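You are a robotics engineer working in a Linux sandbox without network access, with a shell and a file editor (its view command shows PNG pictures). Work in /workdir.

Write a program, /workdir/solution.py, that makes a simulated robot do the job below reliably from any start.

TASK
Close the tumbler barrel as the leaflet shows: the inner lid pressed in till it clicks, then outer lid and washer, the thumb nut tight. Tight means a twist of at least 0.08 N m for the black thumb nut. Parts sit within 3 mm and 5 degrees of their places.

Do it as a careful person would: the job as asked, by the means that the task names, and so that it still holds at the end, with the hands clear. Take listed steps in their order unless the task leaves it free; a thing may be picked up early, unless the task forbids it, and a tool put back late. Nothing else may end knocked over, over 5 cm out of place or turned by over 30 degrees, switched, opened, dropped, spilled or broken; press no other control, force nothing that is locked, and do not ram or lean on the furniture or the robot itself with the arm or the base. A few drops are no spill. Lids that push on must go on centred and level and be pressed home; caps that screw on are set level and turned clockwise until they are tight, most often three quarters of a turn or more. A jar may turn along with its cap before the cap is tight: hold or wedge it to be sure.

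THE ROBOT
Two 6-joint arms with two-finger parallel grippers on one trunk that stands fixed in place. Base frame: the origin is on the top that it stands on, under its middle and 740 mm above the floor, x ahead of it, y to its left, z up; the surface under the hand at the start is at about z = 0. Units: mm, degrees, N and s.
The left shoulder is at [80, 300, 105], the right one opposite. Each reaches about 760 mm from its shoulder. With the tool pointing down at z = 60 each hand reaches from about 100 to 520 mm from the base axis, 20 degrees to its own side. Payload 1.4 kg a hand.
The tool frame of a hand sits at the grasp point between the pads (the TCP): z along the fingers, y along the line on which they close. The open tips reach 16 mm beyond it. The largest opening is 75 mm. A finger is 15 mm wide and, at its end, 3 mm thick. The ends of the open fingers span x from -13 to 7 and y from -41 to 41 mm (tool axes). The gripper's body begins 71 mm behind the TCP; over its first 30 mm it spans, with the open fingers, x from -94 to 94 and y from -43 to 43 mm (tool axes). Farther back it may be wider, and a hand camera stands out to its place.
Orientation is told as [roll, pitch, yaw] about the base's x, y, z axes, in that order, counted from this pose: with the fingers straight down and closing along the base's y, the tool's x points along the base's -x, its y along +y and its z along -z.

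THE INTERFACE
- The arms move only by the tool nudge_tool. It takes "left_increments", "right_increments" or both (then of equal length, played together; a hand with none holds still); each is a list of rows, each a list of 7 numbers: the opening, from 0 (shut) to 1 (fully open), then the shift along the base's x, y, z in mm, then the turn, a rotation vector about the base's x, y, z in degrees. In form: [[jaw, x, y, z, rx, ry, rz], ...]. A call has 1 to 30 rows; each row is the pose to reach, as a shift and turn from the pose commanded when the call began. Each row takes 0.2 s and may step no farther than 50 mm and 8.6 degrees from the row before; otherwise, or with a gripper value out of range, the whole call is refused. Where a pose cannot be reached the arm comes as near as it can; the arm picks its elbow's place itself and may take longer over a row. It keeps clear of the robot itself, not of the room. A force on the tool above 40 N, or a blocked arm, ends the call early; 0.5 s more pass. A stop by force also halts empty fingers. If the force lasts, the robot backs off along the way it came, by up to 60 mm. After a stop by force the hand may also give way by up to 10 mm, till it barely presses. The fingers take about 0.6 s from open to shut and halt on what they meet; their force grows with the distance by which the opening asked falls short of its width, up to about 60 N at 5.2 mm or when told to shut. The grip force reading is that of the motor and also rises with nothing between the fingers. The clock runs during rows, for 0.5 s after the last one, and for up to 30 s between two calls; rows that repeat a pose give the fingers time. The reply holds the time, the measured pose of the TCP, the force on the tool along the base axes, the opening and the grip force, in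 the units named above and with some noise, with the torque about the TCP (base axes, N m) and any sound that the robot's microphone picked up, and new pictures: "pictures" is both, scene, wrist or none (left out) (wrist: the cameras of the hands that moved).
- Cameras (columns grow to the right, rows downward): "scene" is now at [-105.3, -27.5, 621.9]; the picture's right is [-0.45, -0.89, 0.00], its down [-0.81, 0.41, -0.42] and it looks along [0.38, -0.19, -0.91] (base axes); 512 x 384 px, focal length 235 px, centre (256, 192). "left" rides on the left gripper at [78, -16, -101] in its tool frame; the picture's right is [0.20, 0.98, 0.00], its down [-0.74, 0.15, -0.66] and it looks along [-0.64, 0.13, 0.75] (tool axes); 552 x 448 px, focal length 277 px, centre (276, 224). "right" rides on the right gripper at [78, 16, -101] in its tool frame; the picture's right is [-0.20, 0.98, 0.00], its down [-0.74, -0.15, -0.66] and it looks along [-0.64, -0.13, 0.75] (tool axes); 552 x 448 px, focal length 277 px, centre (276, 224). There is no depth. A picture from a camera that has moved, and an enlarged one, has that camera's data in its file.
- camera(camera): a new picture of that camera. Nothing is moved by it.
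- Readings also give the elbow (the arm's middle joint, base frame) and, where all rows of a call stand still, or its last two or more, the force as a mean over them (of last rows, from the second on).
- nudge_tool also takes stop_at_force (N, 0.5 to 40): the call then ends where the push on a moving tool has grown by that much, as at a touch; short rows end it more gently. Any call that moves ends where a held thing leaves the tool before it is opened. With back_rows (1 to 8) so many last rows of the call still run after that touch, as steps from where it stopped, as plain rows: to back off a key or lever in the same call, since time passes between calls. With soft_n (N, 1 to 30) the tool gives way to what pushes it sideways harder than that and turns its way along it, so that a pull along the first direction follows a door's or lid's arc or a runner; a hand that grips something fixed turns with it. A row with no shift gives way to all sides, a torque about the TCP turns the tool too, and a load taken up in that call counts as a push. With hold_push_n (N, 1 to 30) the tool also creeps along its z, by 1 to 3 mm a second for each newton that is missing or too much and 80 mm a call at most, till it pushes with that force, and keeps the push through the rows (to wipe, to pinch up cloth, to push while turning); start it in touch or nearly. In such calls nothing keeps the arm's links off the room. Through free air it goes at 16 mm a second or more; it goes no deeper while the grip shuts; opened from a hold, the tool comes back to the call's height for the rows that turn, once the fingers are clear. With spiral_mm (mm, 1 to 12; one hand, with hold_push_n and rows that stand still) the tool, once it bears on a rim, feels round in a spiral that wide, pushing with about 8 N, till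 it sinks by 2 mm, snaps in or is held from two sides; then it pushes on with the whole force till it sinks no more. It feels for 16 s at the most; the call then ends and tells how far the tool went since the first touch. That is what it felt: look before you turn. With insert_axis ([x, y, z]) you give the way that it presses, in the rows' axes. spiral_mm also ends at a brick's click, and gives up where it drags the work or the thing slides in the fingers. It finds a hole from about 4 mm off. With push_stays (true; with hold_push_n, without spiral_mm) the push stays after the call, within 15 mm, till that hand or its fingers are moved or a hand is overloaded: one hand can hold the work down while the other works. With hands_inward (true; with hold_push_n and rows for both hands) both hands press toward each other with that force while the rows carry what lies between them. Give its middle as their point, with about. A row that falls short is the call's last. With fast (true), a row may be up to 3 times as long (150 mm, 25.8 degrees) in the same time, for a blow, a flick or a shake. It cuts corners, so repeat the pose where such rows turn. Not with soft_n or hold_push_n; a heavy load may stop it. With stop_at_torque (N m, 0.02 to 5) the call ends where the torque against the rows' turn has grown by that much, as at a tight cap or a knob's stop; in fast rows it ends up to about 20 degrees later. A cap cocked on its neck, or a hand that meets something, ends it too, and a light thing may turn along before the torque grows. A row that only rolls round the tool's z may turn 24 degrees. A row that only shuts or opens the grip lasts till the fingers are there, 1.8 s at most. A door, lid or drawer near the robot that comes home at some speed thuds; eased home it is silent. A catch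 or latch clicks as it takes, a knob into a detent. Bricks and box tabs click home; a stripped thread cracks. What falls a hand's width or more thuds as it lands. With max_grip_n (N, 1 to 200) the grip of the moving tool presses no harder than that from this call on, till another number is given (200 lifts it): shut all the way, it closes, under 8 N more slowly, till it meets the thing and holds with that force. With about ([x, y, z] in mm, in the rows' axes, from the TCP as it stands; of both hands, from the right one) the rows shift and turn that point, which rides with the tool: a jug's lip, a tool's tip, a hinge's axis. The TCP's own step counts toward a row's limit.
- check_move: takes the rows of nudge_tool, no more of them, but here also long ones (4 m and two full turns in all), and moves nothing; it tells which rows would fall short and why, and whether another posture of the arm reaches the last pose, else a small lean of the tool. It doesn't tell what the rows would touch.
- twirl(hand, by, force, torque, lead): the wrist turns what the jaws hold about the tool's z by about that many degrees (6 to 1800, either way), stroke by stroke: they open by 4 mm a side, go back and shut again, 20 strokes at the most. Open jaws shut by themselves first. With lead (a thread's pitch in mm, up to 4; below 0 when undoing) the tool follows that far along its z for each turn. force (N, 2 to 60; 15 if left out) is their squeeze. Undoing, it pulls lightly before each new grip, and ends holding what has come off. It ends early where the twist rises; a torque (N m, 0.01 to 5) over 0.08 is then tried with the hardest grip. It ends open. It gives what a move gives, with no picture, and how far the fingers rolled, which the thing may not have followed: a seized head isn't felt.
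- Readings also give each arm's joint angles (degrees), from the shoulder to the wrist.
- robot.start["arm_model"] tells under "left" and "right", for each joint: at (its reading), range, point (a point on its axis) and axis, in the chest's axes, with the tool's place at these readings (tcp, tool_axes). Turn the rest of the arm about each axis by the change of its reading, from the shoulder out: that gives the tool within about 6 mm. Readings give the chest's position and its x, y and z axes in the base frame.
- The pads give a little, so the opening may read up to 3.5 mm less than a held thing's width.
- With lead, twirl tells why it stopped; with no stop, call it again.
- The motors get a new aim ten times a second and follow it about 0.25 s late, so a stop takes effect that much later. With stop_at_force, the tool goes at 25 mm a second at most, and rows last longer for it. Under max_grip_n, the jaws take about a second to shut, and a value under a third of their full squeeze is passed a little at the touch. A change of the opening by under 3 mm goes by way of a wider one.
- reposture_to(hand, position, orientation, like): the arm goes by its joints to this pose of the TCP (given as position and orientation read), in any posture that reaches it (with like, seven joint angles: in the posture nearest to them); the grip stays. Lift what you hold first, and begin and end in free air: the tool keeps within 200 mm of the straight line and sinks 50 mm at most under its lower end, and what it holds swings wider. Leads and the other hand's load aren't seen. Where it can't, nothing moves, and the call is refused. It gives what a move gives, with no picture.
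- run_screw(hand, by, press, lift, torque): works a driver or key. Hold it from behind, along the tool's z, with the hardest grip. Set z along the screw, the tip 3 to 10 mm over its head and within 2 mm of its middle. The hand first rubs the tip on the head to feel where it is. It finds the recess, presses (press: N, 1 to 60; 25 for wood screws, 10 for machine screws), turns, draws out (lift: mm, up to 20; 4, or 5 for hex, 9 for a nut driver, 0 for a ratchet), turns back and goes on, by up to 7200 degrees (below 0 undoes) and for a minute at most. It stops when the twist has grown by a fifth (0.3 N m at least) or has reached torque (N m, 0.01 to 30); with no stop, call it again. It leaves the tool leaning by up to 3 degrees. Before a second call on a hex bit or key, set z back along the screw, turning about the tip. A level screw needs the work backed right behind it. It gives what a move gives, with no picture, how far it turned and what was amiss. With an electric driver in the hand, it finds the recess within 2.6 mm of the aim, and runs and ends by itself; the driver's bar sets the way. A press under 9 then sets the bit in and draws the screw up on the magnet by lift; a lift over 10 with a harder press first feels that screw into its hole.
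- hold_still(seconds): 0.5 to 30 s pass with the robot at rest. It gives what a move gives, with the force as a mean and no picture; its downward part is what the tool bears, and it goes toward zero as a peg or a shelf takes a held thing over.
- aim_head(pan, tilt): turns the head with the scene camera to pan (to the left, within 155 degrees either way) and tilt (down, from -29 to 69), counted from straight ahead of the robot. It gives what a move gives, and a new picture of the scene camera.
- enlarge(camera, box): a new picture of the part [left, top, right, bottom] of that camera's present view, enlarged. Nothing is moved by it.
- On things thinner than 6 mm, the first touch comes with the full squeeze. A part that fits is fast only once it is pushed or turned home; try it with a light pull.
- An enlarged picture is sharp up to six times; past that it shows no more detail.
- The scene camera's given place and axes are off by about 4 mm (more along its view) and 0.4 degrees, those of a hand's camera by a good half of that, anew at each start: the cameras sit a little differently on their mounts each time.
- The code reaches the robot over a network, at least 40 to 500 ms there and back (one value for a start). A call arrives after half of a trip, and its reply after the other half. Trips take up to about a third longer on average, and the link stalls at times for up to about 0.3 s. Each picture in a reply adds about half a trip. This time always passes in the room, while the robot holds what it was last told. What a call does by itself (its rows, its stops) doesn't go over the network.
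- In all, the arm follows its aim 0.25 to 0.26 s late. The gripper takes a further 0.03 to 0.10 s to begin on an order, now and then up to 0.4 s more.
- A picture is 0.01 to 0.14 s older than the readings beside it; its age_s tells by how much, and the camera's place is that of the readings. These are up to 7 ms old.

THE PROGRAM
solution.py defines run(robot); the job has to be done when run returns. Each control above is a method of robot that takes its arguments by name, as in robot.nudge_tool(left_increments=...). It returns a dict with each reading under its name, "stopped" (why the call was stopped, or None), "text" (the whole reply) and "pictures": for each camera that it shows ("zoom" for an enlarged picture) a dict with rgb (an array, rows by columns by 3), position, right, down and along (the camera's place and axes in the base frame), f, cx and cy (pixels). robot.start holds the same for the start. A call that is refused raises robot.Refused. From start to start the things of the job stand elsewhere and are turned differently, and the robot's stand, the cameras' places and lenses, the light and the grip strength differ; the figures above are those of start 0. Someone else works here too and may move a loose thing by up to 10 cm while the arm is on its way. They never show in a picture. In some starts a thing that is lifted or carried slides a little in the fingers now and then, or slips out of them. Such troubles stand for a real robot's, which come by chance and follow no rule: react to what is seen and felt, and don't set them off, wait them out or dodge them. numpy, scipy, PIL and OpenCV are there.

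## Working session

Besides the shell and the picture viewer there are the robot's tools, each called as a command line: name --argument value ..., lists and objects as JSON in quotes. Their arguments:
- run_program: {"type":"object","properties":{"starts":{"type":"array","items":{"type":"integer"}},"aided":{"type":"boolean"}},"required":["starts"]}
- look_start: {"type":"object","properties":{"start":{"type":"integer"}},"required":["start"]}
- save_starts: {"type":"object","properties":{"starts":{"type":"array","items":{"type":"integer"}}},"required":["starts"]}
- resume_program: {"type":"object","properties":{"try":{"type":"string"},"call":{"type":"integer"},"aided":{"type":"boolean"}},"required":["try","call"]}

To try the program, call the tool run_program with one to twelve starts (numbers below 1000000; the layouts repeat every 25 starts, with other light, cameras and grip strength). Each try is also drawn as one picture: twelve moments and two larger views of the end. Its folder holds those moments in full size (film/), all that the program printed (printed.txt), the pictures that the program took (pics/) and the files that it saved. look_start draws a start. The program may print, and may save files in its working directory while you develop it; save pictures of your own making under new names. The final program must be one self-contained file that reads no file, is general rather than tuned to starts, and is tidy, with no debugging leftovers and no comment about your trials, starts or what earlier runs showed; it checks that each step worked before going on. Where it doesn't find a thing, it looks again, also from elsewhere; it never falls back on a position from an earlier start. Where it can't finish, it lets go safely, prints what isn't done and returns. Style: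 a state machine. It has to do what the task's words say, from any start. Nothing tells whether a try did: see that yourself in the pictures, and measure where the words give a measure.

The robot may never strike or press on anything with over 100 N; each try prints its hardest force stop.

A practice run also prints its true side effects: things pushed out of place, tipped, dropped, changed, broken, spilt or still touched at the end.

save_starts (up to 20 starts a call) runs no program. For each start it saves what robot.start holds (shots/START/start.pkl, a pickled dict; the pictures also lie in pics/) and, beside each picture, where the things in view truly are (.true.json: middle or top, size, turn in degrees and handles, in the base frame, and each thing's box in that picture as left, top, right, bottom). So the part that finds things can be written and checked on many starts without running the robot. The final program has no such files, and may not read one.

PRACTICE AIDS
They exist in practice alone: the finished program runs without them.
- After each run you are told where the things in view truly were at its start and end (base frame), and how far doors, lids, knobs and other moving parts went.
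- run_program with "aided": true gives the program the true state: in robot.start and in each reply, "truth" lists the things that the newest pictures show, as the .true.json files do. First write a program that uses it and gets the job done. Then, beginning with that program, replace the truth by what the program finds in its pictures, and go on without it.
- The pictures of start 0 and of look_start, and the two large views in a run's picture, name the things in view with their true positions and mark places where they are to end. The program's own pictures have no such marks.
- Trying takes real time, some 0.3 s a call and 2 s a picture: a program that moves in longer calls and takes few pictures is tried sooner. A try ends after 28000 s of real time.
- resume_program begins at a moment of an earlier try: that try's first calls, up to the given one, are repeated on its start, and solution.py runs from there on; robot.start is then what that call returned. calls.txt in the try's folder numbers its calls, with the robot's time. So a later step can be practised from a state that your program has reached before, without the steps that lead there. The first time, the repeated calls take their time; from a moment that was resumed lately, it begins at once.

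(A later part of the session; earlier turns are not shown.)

```bash
cd /workdir; cat src/g_arm.py
```

```text
# ---------------------------------------------------------------- moving an arm

FULL_OPENING = 75.0
LINK_BALLS = 10
TIP = 15.0                              # the fingertips lie this far beyond the TCP
PARKED = {"left": np.array([0.0, -25, 85, 85, 0, -50]), "right": np.array([0.0, -25, 85, 85, 0, 50])}
STIFFNESS = np.array([80.0, 80.0, 80.0, 40.0, 40.0, 15.0])      # of the joints, N m per radian
# What may be amiss in the readings: six joint offsets, the wrist's sag, and a shift.
ERROR_SIZES = np.array([0.7, 1.3, 1.3, 3.5, 1.5, 3.0, 0.8, 7.0, 7.0, 4.0])
USUAL_ERRORS = np.array([0, 0, 0, 0, 0, 0, -1.8, 0, 0, 0])


class Trouble(Exception):
    """A step did not work out."""


class Arm:
    """Moves one arm by where its tool truly is: the readings are corrected by what its camera has seen."""

    def __init__(self, robot, side, room):
        self.robot, self.side, self.room = robot, side, room
        self.reading = robot.start
        self.first_joints = self.joints
        self.opening = FULL_OPENING
        self.errors = USUAL_ERRORS.copy()
        self.margin = 40.0
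        self.load = None
        self.aim = self.read_pose       # the command, counted from the last reading in free air

    # -- readings and their errors

    def read(self, name):
        return np.array(self.reading[f"{self.side}_{name}"], float)

    @property
    def read_pose(self):
        return Rotation.from_euler("xyz", self.read("orientation"), degrees=True).as_matrix() @ DOWN, self.read("position")

    @property
    def joints(self):
        return inverse(self.side, *self.read_pose)

    def bent(self, joints, errors):
        true = joints + errors[:6]
        true[..., 3] += errors[6] * np.radians(joints[..., 1:4].sum(-1) - 180)
        return true

    def shift(self, errors):
        """The readings are about right where the arm began."""
        return (errors[7:10] + forward(self.side, self.first_joints)[1]
                - forward(self.side, self.bent(self.first_joints, errors))[1])

    def pose(self, joints=None, errors=None):
        """The true tool axes and TCP."""
        errors = self.errors if errors is None else errors
        axes, tcp, _ = forward(self.side, self.bent(self.joints if joints is None else joints, errors))
        return axes, tcp + self.shift(errors)

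    def joints_for(self, axes, tcp):
        true = inverse(self.side, axes, tcp - self.shift(self.errors))
        joints = true
        for _ in range(3):
            joints = joints + true - self.bent(joints, self.errors)
        return joints

    # -- keeping clear

    def balls(self, joints, opening=None):
        """Middles and radii of balls that cover the links (the first LINK_BALLS of them), the hand and its load."""
        axes, tcp = self.pose(joints)
        shoulder, elbow, wrist = (p[..., None, :] for p in forward(self.side, joints)[2])
        hand = hand_balls(self.side, opening or max(self.opening, float(self.read("grip_width"))))
        if self.load is not None:
            shape, held = self.load
            hand = np.vstack([hand, np.column_stack([circle(held, shape.radius - 5, 5, 8), np.full(8, 7.0)])])
        t = np.linspace(0, 1, LINK_BALLS // 2)[:, None]
        middles = [shoulder + (elbow - shoulder) * t, elbow + (wrist - elbow) * t,
                   tcp[..., None, :] + np.einsum("...ij,kj->...ki", axes, hand[:, :3])]
        return np.concatenate(middles, -2), np.r_[35, 35, 35, 45, 55, 55, 50, 45, 42, 42, hand[:, 3]]

    def clearance(self, joints, ignore=(), opening=None, ground=True):
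        """The least gap between the arm with its load and anything else, for one or many sets of joints."""
        points, radii = self.balls(np.nan_to_num(joints), opening)
        own = to_segment(points[..., LINK_BALLS:, :], points[..., :1, :], points[..., 4:5, :]) - 25 - radii[LINK_BALLS:]
        points, radii = points[..., 3:, :], radii[3:]
        distance = self.room.to_things(points, (*ignore, self.load and self.load[0]))
        other = ARM_AXIS["left" if self.side == "right" else "right"]
        distance = np.minimum(distance, to_box(points, other + [70, 0, 300], [220, 60, 300]))
        if ground:
            distance = np.minimum(distance, self.room.to_ground(points))
        return np.minimum(own.min(-1), (distance - radii).min(-1))

    def plan(self, goal, ignore=()):
        """Joints to pass on a short way to the goal that keeps clear of everything."""
        start = self.joints
        need = min(0.6 * self.margin, self.clearance(np.array([start, goal]), ignore).min() - 3)
        t = np.linspace(0, 1, 10)[:, None]

        def rate(vias, t=t):
            ends = np.concatenate([np.tile(start, (len(vias), 1, 1)), vias, np.tile(goal, (len(vias), 1, 1))], 1)
            way = (ends[:, :-1, None] * (1 - t) + ends[:, 1:, None] * t).reshape(len(vias), -1, 6)
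            gap = self.clearance(way, ignore)
            steps = np.linalg.norm(np.diff(way, axis=1) * [5, 5, 4, 3, 3, 1.5], axis=-1)
            lack = np.maximum(self.margin - gap, 0) + 8 * np.maximum(need + 2 - gap, 0)
            return (steps * (1 + 0.3 * (lack[:, 1:] + lack[:, :-1]))).sum(1), gap.min(1)

        best = np.array([start + (goal - start) * k / 3 for k in (1, 2)])
        cost, gap = (x[0] for x in rate(best[None], np.linspace(0, 1, 20)[:, None]))
        if gap > min(self.margin, need + 1 + 0.3 * self.margin * (need >= 0.6 * self.margin)):
            return [goal]
        chance = np.random.default_rng(0)
        lifted = np.array([np.r_[end[0], PARKED[self.side][1:5], end[5]] for end in (start, goal)])
        for spread in (0, 20, 12, 25, 8, 5, 12, 3, 2):
            if spread:
                vias = best + chance.normal(0, spread, (90, 2, 6)) * [1, 0.7, 0.7, 0.7, 0.5, 1.5]
            else:
                vias = np.array([start, goal]) + (lifted - [start, goal]) * chance.random((90, 2, 1))
            vias = np.clip(vias, JOINT_LOW + 1, JOINT_HIGH - 1)
            costs = rate(vias)[0]
            if costs.min() < cost:
                best, cost = vias[costs.argmin()], costs.min()
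        if rate(best[None], np.linspace(0, 1, 30)[:, None])[1][0] < need:
            raise Trouble(f"the {self.side} arm has no free way")
        return [*best, goal]

    # -- moving

    def play(self, rows, **options):
        """Runs rows of (shift, turn) and gives the reason for a stop, if any."""
        jaw = min(max(self.opening / FULL_OPENING, 0.0), 1.0)
        increments = [[jaw, *map(float, row)] for row in rows]
        self.reading = self.robot.nudge_tool(**{self.side + "_increments": increments}, **options)
        self.room.heard += str(self.reading.get("heard") or "")
        stopped = self.reading["stopped"]
        self.aim = self.read_pose if stopped else (turn(rows[-1][3:]) @ self.aim[0], self.aim[1] + rows[-1][:3])
        return stopped

    def poses_between(self, start, goal, pace):
        """Read poses on the straight way by the joints, a row apart; the last one is repeated."""
        for count in range(1, 200):
            axes, tcp, _ = forward(self.side, np.linspace(start, goal, count + 1))
            turns = turn_vector(axes[1:] @ axes[:-1].transpose(0, 2, 1))
            if np.linalg.norm(np.diff(tcp, axis=0), axis=1).max() <= pace and np.linalg.norm(turns, axis=1).max() <= 7.5:
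                break
        return [*zip(axes[1:], tcp[1:]), (axes[-1], tcp[-1])]

    def follow(self, poses, **options):
        """Through read poses, one a row."""
        from_axes, origin = self.read_pose
        for first in range(0, len(poses), 30):
            part = poses[first:first + 30]
            stopped = self.play([np.r_[tcp - origin, turn_vector(axes @ from_axes.T)] for axes, tcp in part], **options)
            if stopped:
                return stopped
            from_axes, origin = part[-1]
        return None

    def travel(self, goal, ignore=()):
        """To the goal, round whatever is in the way."""
        corners = [self.joints, *self.plan(goal, ignore)]
        stopped = self.follow([pose for a, b in zip(corners, corners[1:]) for pose in self.poses_between(a, b, 35)])
        if stopped:
            raise Trouble(f"the {self.side} arm was stopped on its way: {stopped}")
        if norm(self.pose()[1] - self.pose(goal)[1]) > 25:
            raise Trouble(f"the {self.side} arm fell short")
        self.aim = self.read_pose

    def set_opening(self, opening, **options):
        self.opening = opening
        return self.play([np.zeros(6)], **options)

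    def park(self):
        if np.abs(self.joints - PARKED[self.side]).max() > 4:
            if self.load is None:
                self.set_opening(4.0)
            self.travel(PARKED[self.side])

    def steps_to(self, joints, start):
        """The shift and turn from a read pose to one or many sets of joints."""
        if np.min(joint_room(joints)) < -3:
            raise Trouble(f"the {self.side} arm does not reach that far")
        axes, tcp, _ = forward(self.side, joints)
        return np.concatenate([tcp - start[1], turn_vector(axes @ start[0].T)], -1)

    def step_to(self, axes, tcp):
        """The shift and turn of the readings that take the tool to a true pose."""
        return self.steps_to(self.joints_for(axes, tcp), self.read_pose)

    def nudge(self, step, pace=12.0):
        """Changes the command by a short step, in a straight line."""
        count = int(max(norm(step[:3]) / pace, norm(step[3:]) / 5)) + 1
        stopped = self.play([step * min(k / count, 1) for k in range(1, min(count + 2, 31))])
        if stopped:
            raise Trouble(f"the {self.side} arm was stopped: {stopped}")

    def move(self, axes, tcp, tolerance=1.5):
        """In a straight line through free air to a true pose, correcting for friction till it is met."""
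        for attempt in range(9):
            step = self.step_to(axes, tcp)
            if attempt and norm(step[:3]) < tolerance and norm(step[3:]) < max(tolerance, 0.6):
                break
            if attempt > 2 and norm(step[:3]) > 4 + tolerance:
                break
            self.nudge(step * (0.8 if attempt else 1))
        if norm(self.pose()[1] - tcp) > 3 + tolerance:
            raise Trouble(f"the {self.side} arm was held up")
        self.aim = self.read_pose

    def rise(self, height, up=UP):
        """Straight up by about that much, or as far as the arm reaches."""
        axes, tcp = self.pose()
        heights = np.linspace(0, max(height, 0), 13)
        within = joint_room(self.joints_for(axes[None].repeat(13, 0), tcp + np.outer(heights, up))) > -1
        self.move(axes, tcp + up * heights[max(np.r_[within, False].argmin() - 1, 0)], 3)

    def lower(self, axes, tcp, up, stride=2.5):
        """Step by step down the line through `tcp` along `up`, till there or till the tool bears on something.
        Gives the height that is left."""
        stalled = False
        for count in range(40):
            now_axes, before = self.pose()
            height = (before - tcp) @ up
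            if height < 0.3:
                break
            down = stride if stalled else min(stride, height + 0.2)
            step = self.step_to(now_axes, before - up * down)
            self.nudge(step if stalled else step + 0.7 * self.step_to(axes, tcp + up * height))
            stalled = (before - self.pose()[1]) @ up < 0.4 * down
            if not stalled:
                self.aim = self.read_pose
            elif norm(self.aim[1] - self.read_pose[1]) > (3.5 if count > 2 else 6):
                break
        return float((self.pose()[1] - tcp) @ up)

    def leading(self, joints, force):
        """The joints to command so that the soft arm, held at these joints, pushes with this force."""
        shifts = self.pose(joints[..., None, :] + 0.01 * np.eye(6))[1] - self.pose(joints)[1][..., None, :]
        return joints + np.degrees(shifts / np.radians(0.01) / 1000 @ force / STIFFNESS)

    def push(self, force, line=None):
        """Bears with this force on what the tool touches, keeping to a line (tool axes, a point) if one is given."""
        joints = self.joints
        if line is not None:
            way = unit(force)
            joints = self.joints_for(line[0], line[1] + way * ((self.pose()[1] - line[1]) @ way))
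        self.nudge(self.steps_to(self.leading(joints, force), self.aim), 4.0)

    def sink(self, axes, tcp, up, force):
        """Pushes down the line through `tcp` till the tool goes no farther. Gives the height that is left."""
        for _ in range(12):
            before = self.pose()[1]
            self.push(-up * force, (axes, tcp))
            if (before - self.pose()[1]) @ up < 0.6 or (self.pose()[1] - tcp) @ up < -8:
                break
        return float((self.pose()[1] - tcp) @ up)

    def ease(self):
        """Takes all push away."""
        if norm(self.aim[1] - self.read_pose[1]) > 1:
            self.push(np.zeros(3))
```

```bash
cd /workdir; cat src/h_hand.py
```

```text
# ---------------------------------------------------------------- a hand with its camera

EYE_AXES = {"right": Rotation.from_matrix([[-0.203, 0.9792, 0], [-0.7386, -0.1531, -0.6566],
                                           [-0.6429, -0.1332, 0.7543]]).as_matrix()}
EYE_AXES["left"] = EYE_AXES["right"] * [[-1, 1, -1], [1, -1, 1], [1, -1, 1]]
EYE_PLACE = {"right": np.array([78.25, 16.2, -100.05]), "left": np.array([78.25, -16.2, -100.05])}
# The finger on the side of +y, from its pad: corners of its body, and edges (from, to, outward) that the camera sees.
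FINGER = np.array([(x, y, z) for z, back, thick in ((15, -6, 2.5), (-1, -19, 5.5), (-25, -36, 10), (-62, -80, 17))
                   for x in (back, 6.5) for y in (0, thick)], float)
FINGER_EDGES = np.array([[(-18.4, 0, -1), (-8.8, 0, 10), (-1, -1, 1)], [(-4, 0, 14.9), (4, 0, 14.9), (0, 0, 1)],
                         [(6.5, 7.94, -15), (6.5, 3.56, 8), (0, 1, 0)]])
GOOD_FIT = 0.55
YAWS = np.arange(-180, 180, 6.0)
PLAY = 20.0                             # how much wider than a part the fingers open


class Hand(Arm):
    """An arm that looks at things with its own camera, and learns the errors of its readings from that."""

    def __init__(self, robot, side, room):
        super().__init__(robot, side, room)
        self.eye = EYE_PLACE[side].copy()
        self.lens = View(robot.start["pictures"][side])
        self.lens.pos, self.lens.axes = EYE_PLACE[side], EYE_AXES[side]
        self.marks = []
        self.ready = False

    def both_fingers(self, points):
        points = points + [0, float(self.read("grip_width")) / 2, 0]
        return points, points * [1, -1, 1]

    def snap(self, point, radius):
        """An enlarged picture of a ball, all in the tool frame, and the joints at which it was taken."""
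        box = self.lens.box(point + EYE_PLACE[self.side] - self.eye, radius)
        if box is None:
            return None, None
        view = View(self.robot.enlarge(camera=self.side, box=box)["pictures"]["zoom"])
        axes = view.axes.T @ EYE_AXES[self.side]
        joints = inverse(self.side, axes, view.pos - axes @ EYE_PLACE[self.side])
        view.pos, view.axes = self.eye, EYE_AXES[self.side]
        return view, joints

    def find_eye(self):
        """Measures where the camera sits on the hand, from the edges of the open fingers."""
        view, _ = self.snap(np.array([-5.0, 0.0, 0.0]), 50)
        view.pos = EYE_PLACE[self.side]
        begin, end, outward = (np.repeat(FINGER_EDGES[:, k], 12, 0) for k in range(3))
        points = begin + (end - begin) * np.tile(np.linspace(0, 1, 12), 3)[:, None]
        points, ahead, outside = (np.vstack(self.both_fingers(points + 0.01 * way)) for way in (0, end - begin, outward))
        scale, kinds = view.scale(points[0]), np.full(len(points), "dark")
        for span in (7, 6, 5, 4, 3, 2, 1.5, 1, 1):
            pixels = view.project(points)
            normals = (view.project(ahead) - pixels)[:, ::-1] * [1, -1]
            normals *= (np.sign((normals * (view.project(outside) - pixels)).sum(1)) / np.hypot(*normals.T))[:, None]
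            offset, strength = find_edges(view, pixels, normals, kinds, span * scale)
            jacobian = np.stack([((view.project(points - 0.01 * e) - pixels) * normals).sum(1) for e in np.eye(3)], 1)
            jacobian, offset, change = jacobian * 100 / scale, offset / scale, np.zeros(3)
            for width in (1, 0.5, 0.3, 0.2):
                w = np.clip(strength / 0.2, 0, 1) / (1 + ((offset - jacobian @ change) / (width * span)) ** 2) ** 2
                change = np.linalg.solve((jacobian.T * w) @ jacobian + 0.01 * np.eye(3), (jacobian.T * w) @ offset)
            view.pos = view.pos + change
        if w.mean() > 0.4 and norm(view.pos - EYE_PLACE[self.side]) < 12:
            self.eye = view.pos
            return True
        return False

    def learn_errors(self):
        """Fits the errors of the readings, so that each part is seen at one place from everywhere."""
        joints, points, directions, doubts = (np.array([mark[k] for mark in self.marks]) for k in range(4))
        stays = [mark[4] for mark in self.marks]
        groups = [(stay, np.array([s is stay for s in stays])) for stay in dict.fromkeys(stays)]

        def misfit(x):
            axes, tcp = self.pose(joints, USUAL_ERRORS + x * ERROR_SIZES)
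            seen = np.hstack([tcp + np.einsum("nij,nj->ni", axes, points),
                              np.degrees(np.einsum("nij,nj->ni", axes[:, :2], directions))])
            parts = [x]
            for stay, rows in groups:
                values = np.vstack([seen[rows], stay.values])
                spread = np.vstack([doubts[rows], stay.doubts])
                parts.append(((values - np.average(values, 0, spread ** -2.0)) / spread).ravel())
            return np.concatenate(parts)

        first = (self.errors - USUAL_ERRORS) / ERROR_SIZES
        self.errors = USUAL_ERRORS + least_squares(misfit, first, loss="soft_l1", f_scale=2).x * ERROR_SIZES

    def hide_hand(self, view, spare=None):
        for finger in self.both_fingers(FINGER):
            view.block(finger)
        if self.load is not None and self.load[0] is not spare:
            load, held = self.load
            view.block(np.concatenate([circle(held, load.radius + 0.7, z) for z in (0, load.shoulder)]))

    def look(self, shape, guess, spread, tilt_doubt=10.0, height_doubt=30.0, rises=(0.0,)):
        """Finds a part near the guess. Gives it in the tool frame, with the joints of that moment."""
        local = guess.within(*self.pose())
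        view, joints = self.snap(local.at(shape.shoulder * 0.6), np.hypot(shape.radius, shape.shoulder * 0.4) + spread + 2)
        if view is None:
            return Sighting(local.foot, local.axis), self.joints
        self.hide_hand(view, shape)
        return locate(view, shape, local, spread, tilt_doubt, height_doubt, rises), joints

    def find(self, shape, guess, *doubts):
        """Like look, but gives the part in the base frame."""
        seen, joints = self.look(shape, guess, *doubts)
        return seen.moved(*self.pose(joints))

    def sight(self, shape, spread):
        """Looks at a part where the room has it, and notes what is seen. Gives the sighting, or None."""
        room = self.room
        guess, stay = room.parts[shape], room.stays[shape]
        rises = (0.0,) if spread < 12 else (-spread / 2, 0.0, spread / 2)
        seen, joints = self.look(shape, guess, spread, 10 if stay.level or shape is WASHER else 20, 30, rises)
        if seen.support < GOOD_FIT or seen.seen < 0.55:
            return None
        pose = seen.moved(*self.pose(joints))
        if shape is WASHER:
            if stay.level:
                line = pose.at(1) - Sighting(self.eye).moved(*self.pose(joints)).foot
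                pose = Sighting(pose.at(1) - UP + line * (guess.foot[2] + 1 - pose.at(1)[2]) / line[2], UP, pose.support)
            room.parts[shape] = pose
            if self.ready:
                return pose
        if self.ready and norm(pose.at(shape.shoulder) - guess.at(shape.shoulder)) > 10:
            room.put(shape, pose)
        point = seen.at(shape.shoulder)
        off, lean = norm(point - self.eye) * (0.002 + 0.03 / shape.radius), 0.2 + 20 / shape.radius
        if shape is WASHER:
            off, lean = 3 * off, 15.0
        self.marks.append((joints, point, seen.axis, [off, off, off, lean, lean], room.stays[shape]))
        self.learn_errors()
        return room.update(shape, seen.moved(*self.pose(joints)))

    def in_view(self, joints, shape, pose):
        """Whether the camera would have a free view of a part, for one or many sets of joints."""
        axes, tcp = self.pose(joints)
        rim = np.concatenate([circle(pose, shape.radius, z, 6) for z in (0, shape.shoulder)])
        local = np.einsum("...ji,...kj->...ki", axes, rim - tcp[..., None, :])
        pixels = self.lens.project(local)
        free = self.lens.shows(pixels, 12).all(-1) & (np.linalg.norm(local - self.eye, axis=-1).max(-1) < 380)
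        rays = local - self.eye
        rays /= np.linalg.norm(rays, axis=-1, keepdims=True)
        screens = [(np.array([x, y * (self.opening / 2 + 3), z]), r)
                   for x, z, r in ((0, 10, 6), (-8, -5, 13), (-20, -30, 24)) for y in (1, -1)]
        if self.load is not None:
            screens.append((self.load[1].at(self.load[0].shoulder), self.load[0].radius))
        hidden = np.any([np.linalg.norm(np.cross(rays, p - self.eye), axis=-1) < r for p, r in screens], 0)
        eye, top = (tcp + axes @ self.eye)[..., None, :], pose.at(shape.shoulder + 3)
        line = top + (eye - top) * np.linspace(0.1, 0.8, 8)[:, None]
        steep = (eye - top)[..., 0, :] @ pose.axis > 0.7 * np.linalg.norm(eye - top, axis=-1)[..., 0]
        ignore = (shape, *(s for s, p in self.room.parts.items() if norm((p.foot - pose.foot)[:2]) < 8))
        return free & steep & (hidden.mean(-1) < 0.2) & (self.room.to_things(line, ignore).min(-1) > 0.6 * shape.radius)

    def overview(self):
        """The camera's whole picture in the base frame, with the fingers and the load hidden."""
        view = View(self.robot.camera(camera=self.side)["pictures"][self.side])
        view.pos, view.axes = self.eye, EYE_AXES[self.side]
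        self.hide_hand(view)
        view.block(grid([-90, 5], [-45, 45], [-62, -80]))
        axes, tcp = self.pose()
        view.pos, view.axes = tcp + axes @ view.pos, view.axes @ axes.T
        return view

    def viewpoint(self, shape, pose, near=None, unlike=(), lowest=30):
        """Joints from which a part is well seen, near the given ones or unlike some others; None if there are none."""
        chance = np.random.default_rng(len(self.marks))
        count = 5000
        axes = (spin(2, chance.uniform(-180, 180, count)) @ spin(1, chance.uniform(-40, 8, count) * chance.random(count))
                @ spin(0, chance.normal(0, 5, count)) @ DOWN)
        sideways = 30 if self.load is None else 40 + 1.6 * self.load[0].radius
        local = chance.uniform([-50, -sideways, lowest], [25, sideways, 190], (count, 3))
        joints = self.joints_for(axes, pose.at(shape.shoulder) - np.einsum("nij,nj->ni", axes, local))
        fits = joint_room(joints) > 2
        joints, local = joints[fits], local[fits]
        if len(joints):
            fits = self.in_view(joints, shape, pose)
            joints, local = joints[fits], local[fits]
        if not len(joints):
            return None
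        gap = self.clearance(joints)
        cost = 0.25 * np.linalg.norm(local, axis=1) + 4 * np.maximum(self.margin - gap, 0)
        cost += np.linalg.norm((joints - (self.joints if near is None else near)) * [1, 1, 1, 1, 1, 0.5], axis=1) * (
            0.1 if near is None else 1.0)
        if len(unlike):
            apart = np.linalg.norm((joints[:, None] - np.array(unlike)) * [1, 0.5, 0.5, 1, 1, 1], axis=2).min(1)
            cost -= np.minimum(apart, 90)
        cost[gap < 0.7 * self.margin] = np.inf
        return joints[cost.argmin()] if np.isfinite(cost.min()) else None

    def get_bearings(self):
        """Learns the camera's place and the arm's errors by looking at the large parts from several sides."""
        self.set_opening(FULL_OPENING)
        eye_known, visited, good = self.find_eye(), [], 0
        large = [shape for shape in (self.room.barrel, INNER, OUTER) if shape in self.room.parts]
        large.sort(key=lambda shape: abs(norm(self.room.parts[shape].foot - ARM_AXIS[self.side]) - 280))
        for shape in large * 3 + [shape for shape in (NUT, WASHER) if shape in self.room.parts] * 3:
            joints = self.viewpoint(shape, self.room.parts[shape], unlike=visited)
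            if joints is None:
                continue
            self.travel(joints)
            visited.append(joints)
            eye_known = eye_known or self.find_eye()
            others = [s for s in large if s is not shape and self.in_view(self.joints, s, self.room.parts[s])]
            sighted = [self.sight(s, 15 if len(self.marks) > 1 else 45) for s in [shape] + others[:1] if eye_known]
            good += any(sighted)
            self.margin = (40.0, 30.0, 22.0, 18.0)[good]
            if good == 3:
                self.ready = True
                return
        raise Trouble(f"the {self.side} hand's camera does not find the parts")

    # -- taking and placing

    def rate_stances(self, shape, held, target, yaws, rises, ignore=()):
        """Merit of bringing a part, held like that, to the target at each yaw; -inf where it cannot be done."""
        axes, tcp = stance(held, target, yaws)
        joints = self.joints_for(axes, tcp + np.multiply.outer(rises, target.axis)[:, None])
        opening = shape.grip.width + PLAY
        room = joint_room(joints).min(0)
        gap = self.clearance(joints, (shape, *ignore), opening, ground=False).min(0)
        tips = np.vstack([(FINGER[:8] + [0, y / 2, 0]) * [1, side, 1] for side in (1, -1) for y in (opening, shape.grip.width)])
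        ground = self.room.to_ground(tcp[:, None] + tips @ axes.transpose(0, 2, 1)).min(1)
        merit = (np.minimum(room, 12) + np.minimum(gap, 25) + 4 * np.minimum(ground, 3)
                 - 0.04 * np.abs(joints[0, :, 5]) - 0.1 * np.abs(joints[0, :, 4]))
        return np.where((room > 0) & (gap > 1) & (ground > 0.2), merit, -np.inf)

    def best_yaw(self, shape, held, target, rises, ignore=()):
        """The best yaw for a stance and its merit."""
        merits = self.rate_stances(shape, held, target, YAWS, rises, ignore)
        if shape is WASHER and self.room.on_rib(target):
            askew = np.abs(wrap(2 * (YAWS + 90 - self.room.board[2])) / 2)
            merits = np.where(askew < 25, merits - 0.6 * askew, -np.inf)
        return YAWS[merits.argmax()], merits.max()

    def wheel(self, held, target, start, end, pace=8.0, force=0.0, **options):
        """Turns the tool about a part's axis from one yaw to another, pushing down the axis all the way."""
        yaws = np.r_[np.linspace(start, end, int(abs(end - start) / pace) + 2)[1:], end]
        joints = self.leading(self.joints_for(*stance(held, target, yaws)), -target.axis * force)
        return self.play(self.steps_to(joints, self.aim), **options)

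    def grip(self, shape, force=None):
        """Shuts the fingers; tells whether they hold something as wide as the part's grip."""
        self.set_opening(0.0, max_grip_n=force or shape.grip.force)
        return self.holds(shape)

    def release(self):
        """Takes the push off the load and opens the fingers; gives where the load is left."""
        self.ease()
        (shape, held), self.load = self.load, None
        pose = held.moved(*self.pose())
        self.set_opening(shape.grip.width + 14)
        return pose

    def holds(self, shape):
        return -4.5 < self.read("grip_width") - shape.grip.width < 2.5

    def check_load(self):
        """Measures how the part sits in the fingers."""
        shape, held = self.load
        for spread, lean in ((4, 10), (12, 20)) if self.holds(shape) else ():
            seen, _ = self.look(shape, held.moved(*self.pose()), spread, lean)
            if seen.support > GOOD_FIT:
                self.load = shape, seen
                return seen
        raise Trouble(f"the {shape.name} is not in the hand as it should be")


def nominal_hold(shape, tilt=0, flat=False):
    """A part in the tool frame, when the fingers take it while they lean outward by `tilt`.
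    They cannot reach below a part that lies flat."""
    sin, cos = np.sin(np.radians(tilt)), np.cos(np.radians(tilt))
    axis = np.array([-sin, 0, -cos])
    tips = max(shape.grip.tips, 0.3) if flat else shape.grip.tips
    return Sighting(UP * (TIP - 4) - axis * (tips + 4 * cos + 5 * abs(sin)), axis)


def yaw_of(held, target, axes):
    """The yaw of the stance that is nearest to these tool axes."""
    about_up = swing(target.axis, UP) @ axes @ DOWN @ swing(UP, DOWN @ held.axis)
    return float(np.degrees(np.arctan2(about_up[1, 0], about_up[0, 0])))


def stance(held, target, yaw):
    """The tool's axes and TCP that put a part, held like that, at the target."""
    axes = swing(UP, target.axis) @ spin(2, yaw) @ swing(DOWN @ held.axis, UP) @ DOWN
    return axes, target.foot - axes @ held.foot
```

```bash
cd /workdir; head -c 29000 src/i_job.py
```

```text
# ---------------------------------------------------------------- the job

STEPS = {INNER: "the inner lid pressed in", OUTER: "the outer lid put on", WASHER: "the washer put on",
         NUT: "the thumb nut tightened"}
HOVER = {INNER: 100.0, OUTER: 124.0, WASHER: 128.0, NUT: 126.0}     # of the part's foot, for the last look
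TRIES = ((0, 0), (1.6, 0), (-1.6, 0), (0, 1.6), (0, -1.6))          # where to feel for the way in, tool x and y
HEAD_POSES = ((-15, 60), (-40, 52), (10, 66))
TILTS = (0, 12, -12, 20, -20, 28, 36)
MOST_TROUBLES = 8                       # in one step
TIGHT = 0.14                            # N m
NUT_PUSH, NUT_GRIP = 8.0, 20.0


class Job:
    """A state machine. Each state is a method that does one step, checks it, and gives the next state."""

    def __init__(self, robot):
        self.robot, self.room = robot, Room()
        self.hands = [Hand(robot, side, self.room) for side in ARM_AXIS]
        self.hand = self.hands[1]
        self.todo = list(STEPS)
        self.tilt, self.yaw, self.aside, self.line = 0, 0.0, None, None
        self.astray = False             # the part has left the hand, and may be on the barrel
        self.tight = False
        self.troubles = 0

    @property
    def part(self):
        return self.todo[0]

    def seat(self):
        barrel = self.room.parts[self.room.barrel]
        return Sighting(barrel.at(SEAT[self.part]), barrel.axis)

    def run(self, state):
        while state is not None:
            try:
                state = state()
            except Exception as trouble:            # whatever it is, the arms must be brought to a safe end
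                print(f"Trouble: {trouble}")
                self.troubles += 1
                state = (self.recover if self.troubles < MOST_TROUBLES else
                         self.give_up if self.troubles < MOST_TROUBLES + 3 else None)
        print("Not done: " + ", ".join(STEPS[part] for part in self.todo) if self.todo else "The barrel is closed.")

    # -- finding things

    def head_views(self, pan, tilt):
        """The head camera's whole picture, and a sharp one of the work area."""
        whole = self.robot.aim_head(pan=pan, tilt=tilt)["pictures"]["scene"]
        view = View(whole)
        pixels = np.clip(view.project(grid([-70, 300, 660], [-550, 340], [0])), 0, view.size)
        tile = np.ceil((np.ptp(pixels, axis=0) / view.size).max() * view.size[0] / 8) * np.array([4, 3])
        corner = np.clip(np.rint((pixels.min(0) + pixels.max(0)) / 2 - tile), 0, view.size - 2 * tile)
        boxes = [[int(x) for x in (*(corner + tile * k), *(corner + tile * (k + 1)))] for k in grid([0, 1], [0, 1])]
        return view, stitch(whole, [self.robot.enlarge(camera="scene", box=box)["pictures"]["zoom"] for box in boxes])

    def hide_robot(self, view):
        self.room.block_fixtures(view)
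        for hand in self.hands:
            view.block(balls=np.column_stack(hand.balls(hand.joints)))
        return view

    def wanted(self):
        """What should be on the table, the large things first."""
        held = self.part if self.hand.load is not None else None
        return [self.room.barrel] + [part for part in (INNER, OUTER, NUT, WASHER) if part in self.todo and part is not held]

    def missing(self):
        return [shape for shape in self.wanted() if shape not in self.room.parts]

    def spot_parts(self, view, shapes, closer):
        """Finds the parts in a picture of the table. `closer` gives a second opinion on a doubtful one."""
        room = self.room
        for shape in self.wanted():
            if shape in shapes:
                for pose in [p for p in candidates(view, shape, room.hints(shape)) if room.could_lie(shape, p)][:3]:
                    if pose.support < 0.72 or pose.seen < 0.8:
                        pose = closer(shape, pose)
                    pose, old = room.rested(shape, pose, view.pos), room.parts.get(shape)
                    if pose.support > GOOD_FIT and pose.seen > 0.5 and room.could_lie(shape, pose):
                        if old is None or norm(old.foot - pose.foot) > 12:
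                            room.put(shape, pose, 3.0)
                        break
            if shape in room.parts:
                view.block(np.concatenate([circle(room.parts[shape], r + 2, z) for r, top in shape.bulk for z in (0, top)]))

    def survey(self):
        """With both arms drawn back, the head looks for everything on the table."""
        room = self.room
        if room.leaflet is None:
            reply = self.robot.aim_head(pan=20 - 10 * self.troubles, tilt=55) if self.troubles else self.robot.start
            room.leaflet = find_leaflet(View(reply["pictures"]["scene"]))
        if room.leaflet is None:
            raise Trouble("the leaflet is not seen")
        for hand in self.hands:
            hand.park()

        def closer(shape, pose):
            box = whole.box(pose.at(shape.shoulder / 2), shape.radius + 35)
            if box is None:
                return pose
            close = self.hide_robot(View(self.robot.enlarge(camera="scene", box=box)["pictures"]["zoom"]))
            return locate(close, shape, pose, 25, lean_doubt(shape), 8)

        shapes = [shape for shape in self.wanted() if shape not in room.parts or not room.on_barrel(room.parts[shape])]
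        for pan, tilt in HEAD_POSES:
            whole, view = self.head_views(pan, tilt)
            self.hide_robot(view)
            if room.board is None:
                room.board = find_board(view)
            self.spot_parts(view, shapes, closer)
            shapes = self.missing()
            if not shapes and room.board is not None:
                break
        if room.board is None:
            raise Trouble("the board is not seen")
        return self.proceed

    def proceed(self):
        if self.room.barrel in self.missing() or self.part in self.missing() and not self.astray:
            return self.sweep
        return self.carry if self.hand.load is not None else self.search_barrel if self.astray else self.choose

    def sweep(self):
        """What the head does not see, the hands' cameras look for all over the table."""
        room = self.room
        for hand in [self.hand] + [hand for hand in self.hands if hand is not self.hand and self.hand.load is None]:
            self.use(hand)
            for x, y in grid([40, 230, 420], [-450, -280, -110, 60, 230]):
                joints = hand.viewpoint(OUTER, Sighting([x, y, 0]), lowest=120)
                if joints is not None:
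                    hand.travel(joints)
                    view = hand.overview()
                    room.block_fixtures(view)
                    self.spot_parts(view, self.missing(), lambda shape, pose: hand.find(shape, pose, 10))
                    if self.proceed() != self.sweep:
                        return self.proceed
        raise Trouble(f"the {self.missing()[0].name} is nowhere to be seen")

    def search_barrel(self):
        """Looks whether a part that has left the fingers lies on the barrel."""
        hand, room, shape = self.hand, self.room, self.part
        hand.set_opening(FULL_OPENING)
        barrel = room.parts[room.barrel]
        joints = hand.viewpoint(room.barrel, barrel, unlike=[hand.joints], lowest=60)
        if joints is not None:
            hand.travel(joints)
            barrel = hand.find(AFTER[shape], barrel, 15)
            barrel = max(barrel, hand.find(room.barrel, barrel, 15), key=lambda pose: pose.support)
            if barrel.support < 0.45:
                del room.parts[room.barrel]
                raise Trouble("the barrel is not where it was")
            room.update(room.barrel, barrel)
            for height, spread in ((SEAT[shape], 6), (ENTRY[shape], 8), (82, 45)):
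                pose = hand.find(shape, Sighting(barrel.at(height)), spread, 20)
                if pose.support > GOOD_FIT and pose.seen > 0.55 and room.on_barrel(pose):
                    room.put(shape, pose)
                    self.astray = False
                    return self.next_part if self.sits(pose) else self.choose
        self.astray = False
        return self.choose if shape in room.parts else self.survey

    # -- bringing a part to the barrel

    def use(self, hand):
        if hand is not self.hand:
            self.hand.park()
            self.hand = hand
        if not hand.ready and hand.load is None:
            hand.get_bearings()

    def hold_for(self, pose, tilt):
        return nominal_hold(self.part, tilt, flat=not self.room.on_rib(pose))

    def take_merit(self, hand, pose, tilt):
        ignore = (self.room.barrel,) if self.room.on_barrel(pose) else ()
        return hand.best_yaw(self.part, self.hold_for(pose, tilt), pose, [0, self.part.grip.rise], ignore)

    def fit_merits(self, hand, held):
        """The merit of each yaw for putting the part on the barrel."""
        rises = [0, HOVER[self.part] - SEAT[self.part]]
        merits = hand.rate_stances(self.part, held, self.seat(), YAWS, rises, (self.room.barrel,))
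        if self.part is NUT:
            merits = np.min([np.roll(merits, k) for k in range(-4, 5)], 0)
        return merits

    def choose(self):
        """Chooses the hand and its lean. A part that no hand can both take upright and fit is first set aside."""
        shape, pose = self.part, self.room.parts[self.part]
        fits = {hand: self.fit_merits(hand, nominal_hold(shape)).max() + 10 * hand.ready for hand in self.hands}
        takes = {(hand, tilt): self.take_merit(hand, pose, tilt)[1] + 10 * hand.ready - 0.5 * abs(tilt)
                 for hand in self.hands for tilt in TILTS}
        hand = max(self.hands, key=lambda h: fits[h] + takes[h, 0])
        self.tilt, self.aside = 0, None
        if not np.isfinite(fits[hand] + takes[hand, 0]):
            fitter, (hand, self.tilt) = max(fits, key=fits.get), max(takes, key=takes.get)
            if not np.isfinite(fits[fitter] + takes[hand, self.tilt]):
                self.room.forget(shape)
                raise Trouble(f"the {shape.name} cannot be brought to the barrel")
            self.aside = self.spot_for(hand, self.hold_for(pose, self.tilt), fitter)
        if not hand.ready:
            self.use(hand)
            return self.choose
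        self.use(hand)
        return self.pick

    def spot_for(self, hand, held, fitter):
        """A free place where one hand can set the part down and the other, or the same, take it upright."""
        def merit(spot):
            return (hand.best_yaw(self.part, held, spot, [0, 35])[1] + self.take_merit(fitter, spot, 0)[1]
                    - 0.02 * norm(spot.foot - self.seat().foot) + spot.foot[2])

        spots = [Sighting(spot) for spot in self.room.free_spots(self.part)
                 if 160 < norm(spot - ARM_AXIS[fitter.side]) < 480 and 160 < norm(spot - ARM_AXIS[hand.side]) < 540]
        spot = max(spots[::len(spots) // 60 + 1], key=merit, default=None)
        if spot is None or not np.isfinite(merit(spot)):
            raise Trouble(f"there is no place to set the {self.part.name} down")
        return spot

    def pick(self):
        hand, room, shape = self.hand, self.room, self.part
        hand.set_opening(shape.grip.width + PLAY)
        pose = room.parts[shape]
        hold, (yaw, _) = self.hold_for(pose, self.tilt), self.take_merit(hand, pose, self.tilt)
        axes, tcp = stance(hold, pose, yaw)
        hand.travel(hand.joints_for(axes, tcp + pose.axis * shape.grip.rise))
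        for height, spread in ((14, 15), (4, 4)):
            before, pose = pose, hand.sight(shape, spread)
            if pose is None:
                room.forget(shape)
                raise Trouble(f"the {shape.name} is not where it was")
            if norm(pose.foot - before.foot) > 12 or angle(pose.axis, before.axis) > 8:
                return self.choose
            axes, tcp = stance(hold, pose, yaw)
            hand.move(axes, tcp + pose.axis * height, 0.25 * height)
        if hand.lower(axes, tcp, pose.axis) > 4.5:
            raise Trouble(f"the fingers do not get down beside the {shape.name}")
        hand.ease()
        held = pose.within(*hand.pose())
        if not hand.grip(shape):
            raise Trouble(f"the fingers missed the {shape.name}")
        hand.load = shape, held
        del room.parts[shape]
        if shape is NUT and self.is_in(pose):
            return self.screw
        hand.rise(max(STUD_TOP + 10 - pose.foot[2], 20) if room.on_barrel(pose) else 35)
        hand.check_load()
        return self.carry

    def set_aside(self):
        hand, shape = self.hand, self.part
        spot, self.aside = self.aside, None
        yaw, _ = hand.best_yaw(shape, hand.load[1], spot, [0, 35])
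        hand.travel(hand.joints_for(*stance(hand.load[1], Sighting(spot.at(35)), yaw)))
        axes, tcp = stance(hand.check_load(), spot, yaw)
        hand.move(axes, tcp + UP * 10, 2)
        hand.lower(axes, tcp - UP * 8, UP)
        self.room.put(shape, hand.release())
        hand.rise(shape.grip.rise)
        return self.choose if self.troubles < MOST_TROUBLES else self.give_up

    def carry(self):
        """Takes the part to where the barrel is seen beside it, and then over the barrel."""
        hand, room, shape = self.hand, self.room, self.part
        for look_first in (True, False):
            held = hand.load[1]
            merits = self.fit_merits(hand, held)
            if self.aside is None and not np.isfinite(merits.max()):
                self.aside = self.spot_for(hand, held, max(self.hands, key=lambda h: self.fit_merits(h, nominal_hold(shape)).max()))
            if self.aside is not None:
                return self.set_aside
            self.yaw, seat = YAWS[merits.argmax()], self.seat()
            axes, tcp = stance(held, Sighting(seat.at(HOVER[shape] - SEAT[shape]), seat.axis), self.yaw)
            hover = hand.joints_for(axes, tcp - axes[:, 0] * (12 if shape in (WASHER, NUT) else 0))
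            beside = hand.viewpoint(room.barrel, room.parts[room.barrel], near=hover) if look_first else None
            hand.travel(hover if beside is None else beside)
            hand.check_load()
            if beside is not None and hand.sight(room.barrel, 15) is None:
                del room.parts[room.barrel]
                raise Trouble("the barrel is not where it was")
        return self.insert

    def aim(self):
        """The held part's seat, from a last look past it: at the stud's tip where that shows, else at the barrel."""
        hand, shape, stack = self.hand, self.part, self.room.barrel
        barrel = self.room.parts[stack]
        small = shape in (WASHER, NUT)
        pose = hand.find(stack, barrel, 3, *((2, 10) if small else (0.1, 0.1)))
        if pose.support < 0.4 or norm(pose.at(80) - barrel.at(80)) > 8:
            raise Trouble("the barrel is not under the hand")
        top = pose.at(80) + barrel.axis * (STUD_TOP - 80)
        if small:
            tip = hand.find(STUD_TIP, Sighting(top, barrel.axis), 2.5, 0.1, 0.01)
            top = tip.foot if tip.support > GOOD_FIT else top
        return Sighting(top - barrel.axis * (STUD_TOP - SEAT[shape]), barrel.axis)

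    def insert(self):
        """Lowers the part into the barrel or over the stud. If it meets an edge, it is lifted and tried a bit aside."""
        hand, shape = self.hand, self.part
        seat, entry = self.aim(), ENTRY[shape] - SEAT[shape]
        up = seat.axis
        for aside in TRIES:
            axes, tcp = stance(hand.load[1], seat, self.yaw)
            tcp = tcp + axes[:, :2] @ aside
            if norm(np.cross(hand.pose()[1] - tcp, up)) > 6:
                hand.move(axes, tcp + up * (HOVER[shape] - SEAT[shape] - 3), 2)
            hand.move(axes, tcp + up * (entry + 4), 0.5)
            hand.lower(axes, tcp + up * (entry - 8), up)
            hand.sink(axes, tcp, up, 9 if shape is INNER else 5.5)
            self.line = axes, tcp
            if shape is INNER and self.room.clicked:
                return self.let_go
            left = (hand.check_load().moved(*hand.pose()).foot - seat.foot) @ up
            if left < entry - 5:
                return self.press if shape is INNER else self.screw if shape is NUT else self.let_go
            hand.ease()
            hand.rise(entry + 5 - left, up)
        raise Trouble(f"the {shape.name} does not go in")

    def snap_in(self):
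        """Presses ever harder on the inner lid, or on its stud, till it clicks."""
        for force in range(11, 36, 3):
            if not self.room.clicked:
                self.hand.push(-self.seat().axis * force, self.line)
        if not self.room.clicked:
            raise Trouble("the inner lid does not click")

    def press(self):
        self.snap_in()
        return self.let_go

    def let_go(self):
        self.astray = True
        if self.hand.load is not None:
            self.hand.release()
        self.hand.rise(142 - self.hand.pose()[1][2])
        return self.inspect

    def is_in(self, pose):
        """Whether the part is in the barrel's mouth or over the stud."""
        seat = self.seat()
        off = pose.foot - seat.foot
        return norm(np.cross(off, seat.axis)) < 3.5 and off @ seat.axis < ENTRY[self.part] - SEAT[self.part] - 5

    def sits(self, pose):
        """Whether the part is where it belongs, and as fast as it should be."""
        seat = self.seat()
        return (pose.support > GOOD_FIT and self.is_in(pose) and abs((pose.foot - seat.foot) @ seat.axis) < 3
                and angle(pose.axis, seat.axis) < (12 if self.part is WASHER else 4)
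                and {INNER: self.room.clicked, NUT: self.room.clicked and self.tight}.get(self.part, True))

    def inspect(self):
        hand, room, shape = self.hand, self.room, self.part
        barrel = hand.find(AFTER[shape], room.parts[room.barrel], 6)
        if barrel.support > GOOD_FIT:
            room.update(room.barrel, barrel)
        if not self.sits(hand.find(shape, self.seat(), 5)):
            raise Trouble(f"the {shape.name} does not sit where it belongs")
        return self.next_part

    def next_part(self):
        self.room.parts.pop(self.part, None)
        self.room.rebuild(AFTER[self.todo.pop(0)])
        self.astray, self.troubles = False, 0
        return self.finish if not self.todo else self.choose if self.part in self.room.parts else self.survey

    # -- the nut

    def screw(self):
        """Turns the nut clockwise, stroke by stroke and pressing on it, till it resists twice in a row."""
        hand, hold, up = self.hand, nominal_hold(NUT), self.seat().axis
        self.astray, self.tight, resisted = True, False, False
        nut = Sighting(hand.release().foot, up)
        for _ in range(30):
            yaw = yaw_of(hold, nut, hand.pose()[0])
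            first, last = free_arc(hand.rate_stances(NUT, hold, nut, YAWS, [0, 5], (self.room.barrel,)), yaw)
            if resisted:
                first = min(first, max(yaw, last + 50))
                last = first - 50
            hand.wheel(hold, nut, yaw, first)
            seen = hand.find(NUT, nut, 3, 1, 3)
            nut = Sighting(seen.at(9) - up * 9 if seen.support > GOOD_FIT else nut.foot, up)
            self.line = stance(hold, nut, first)
            hand.move(*self.line, 0.6)
            if not hand.grip(NUT, NUT_GRIP):
                raise Trouble("the fingers missed the nut")
            if not self.room.clicked:
                hand.grip(NUT)
                self.snap_in()
            hand.push(-up * NUT_PUSH, self.line)
            stopped = hand.wheel(hold, nut, first, last, 2.0 if resisted else 8.0, NUT_PUSH, stop_at_torque=TIGHT)
            turned = wrap(first - yaw_of(hold, nut, hand.pose()[0]) - 90) + 90
            hand.ease()
            hand.set_opening(NUT.grip.width + 12)
            if stopped and resisted and turned < 25 and self.room.clicked:
                self.tight = True
                return self.let_go
            resisted = bool(stopped)
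        raise Trouble("the nut does not get tight")

    # -- endings

    def finish(self):
        for hand in self.hands:
            hand.park()

    def recover(self):
        """Gets the hand into free air, and takes stock of what it holds."""
        hand = self.hand
        hand.ease()
        if hand.load is not None and (not hand.holds(self.part) or self.part is INNER and self.room.clicked):
            hand.load, self.astray = None, True
        if hand.load is None and hand.opening < 1:
            hand.set_opening(float(hand.read("grip_width")) + PLAY)
        if hand.clearance(hand.joints) < 15:
            hand.rise(45)
        return self.search_barrel if self.astray and self.room.barrel in self.room.parts else self.survey

    def give_up(self):
        """Sets down what is in the hand, and draws the arms back."""
        self.recover()
        if self.hand.load is not None:
            self.aside = self.spot_for(self.hand, self.hand.load[1], self.hand)
            return self.set_aside
        return self.finish


def free_arc(merits, yaw):
    """The ends of the run of workable yaws around the given one: the anticlockwise end first."""
    def end(way):
        steps = yaw + way * np.arange(0, 240, 6.0)
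        good = merits[np.rint((wrap(steps) + 180) / 6).astype(int) % len(merits)] > 15
        return steps[max(np.r_[good, False].argmin() - 1, 0)]

    first, last = end(1), end(-1)
    spare = max(first - last - 180, 0) / 2
    return first - spare, last + spare


def run(robot):
    job = Job(robot)
    job.run(job.survey)
```

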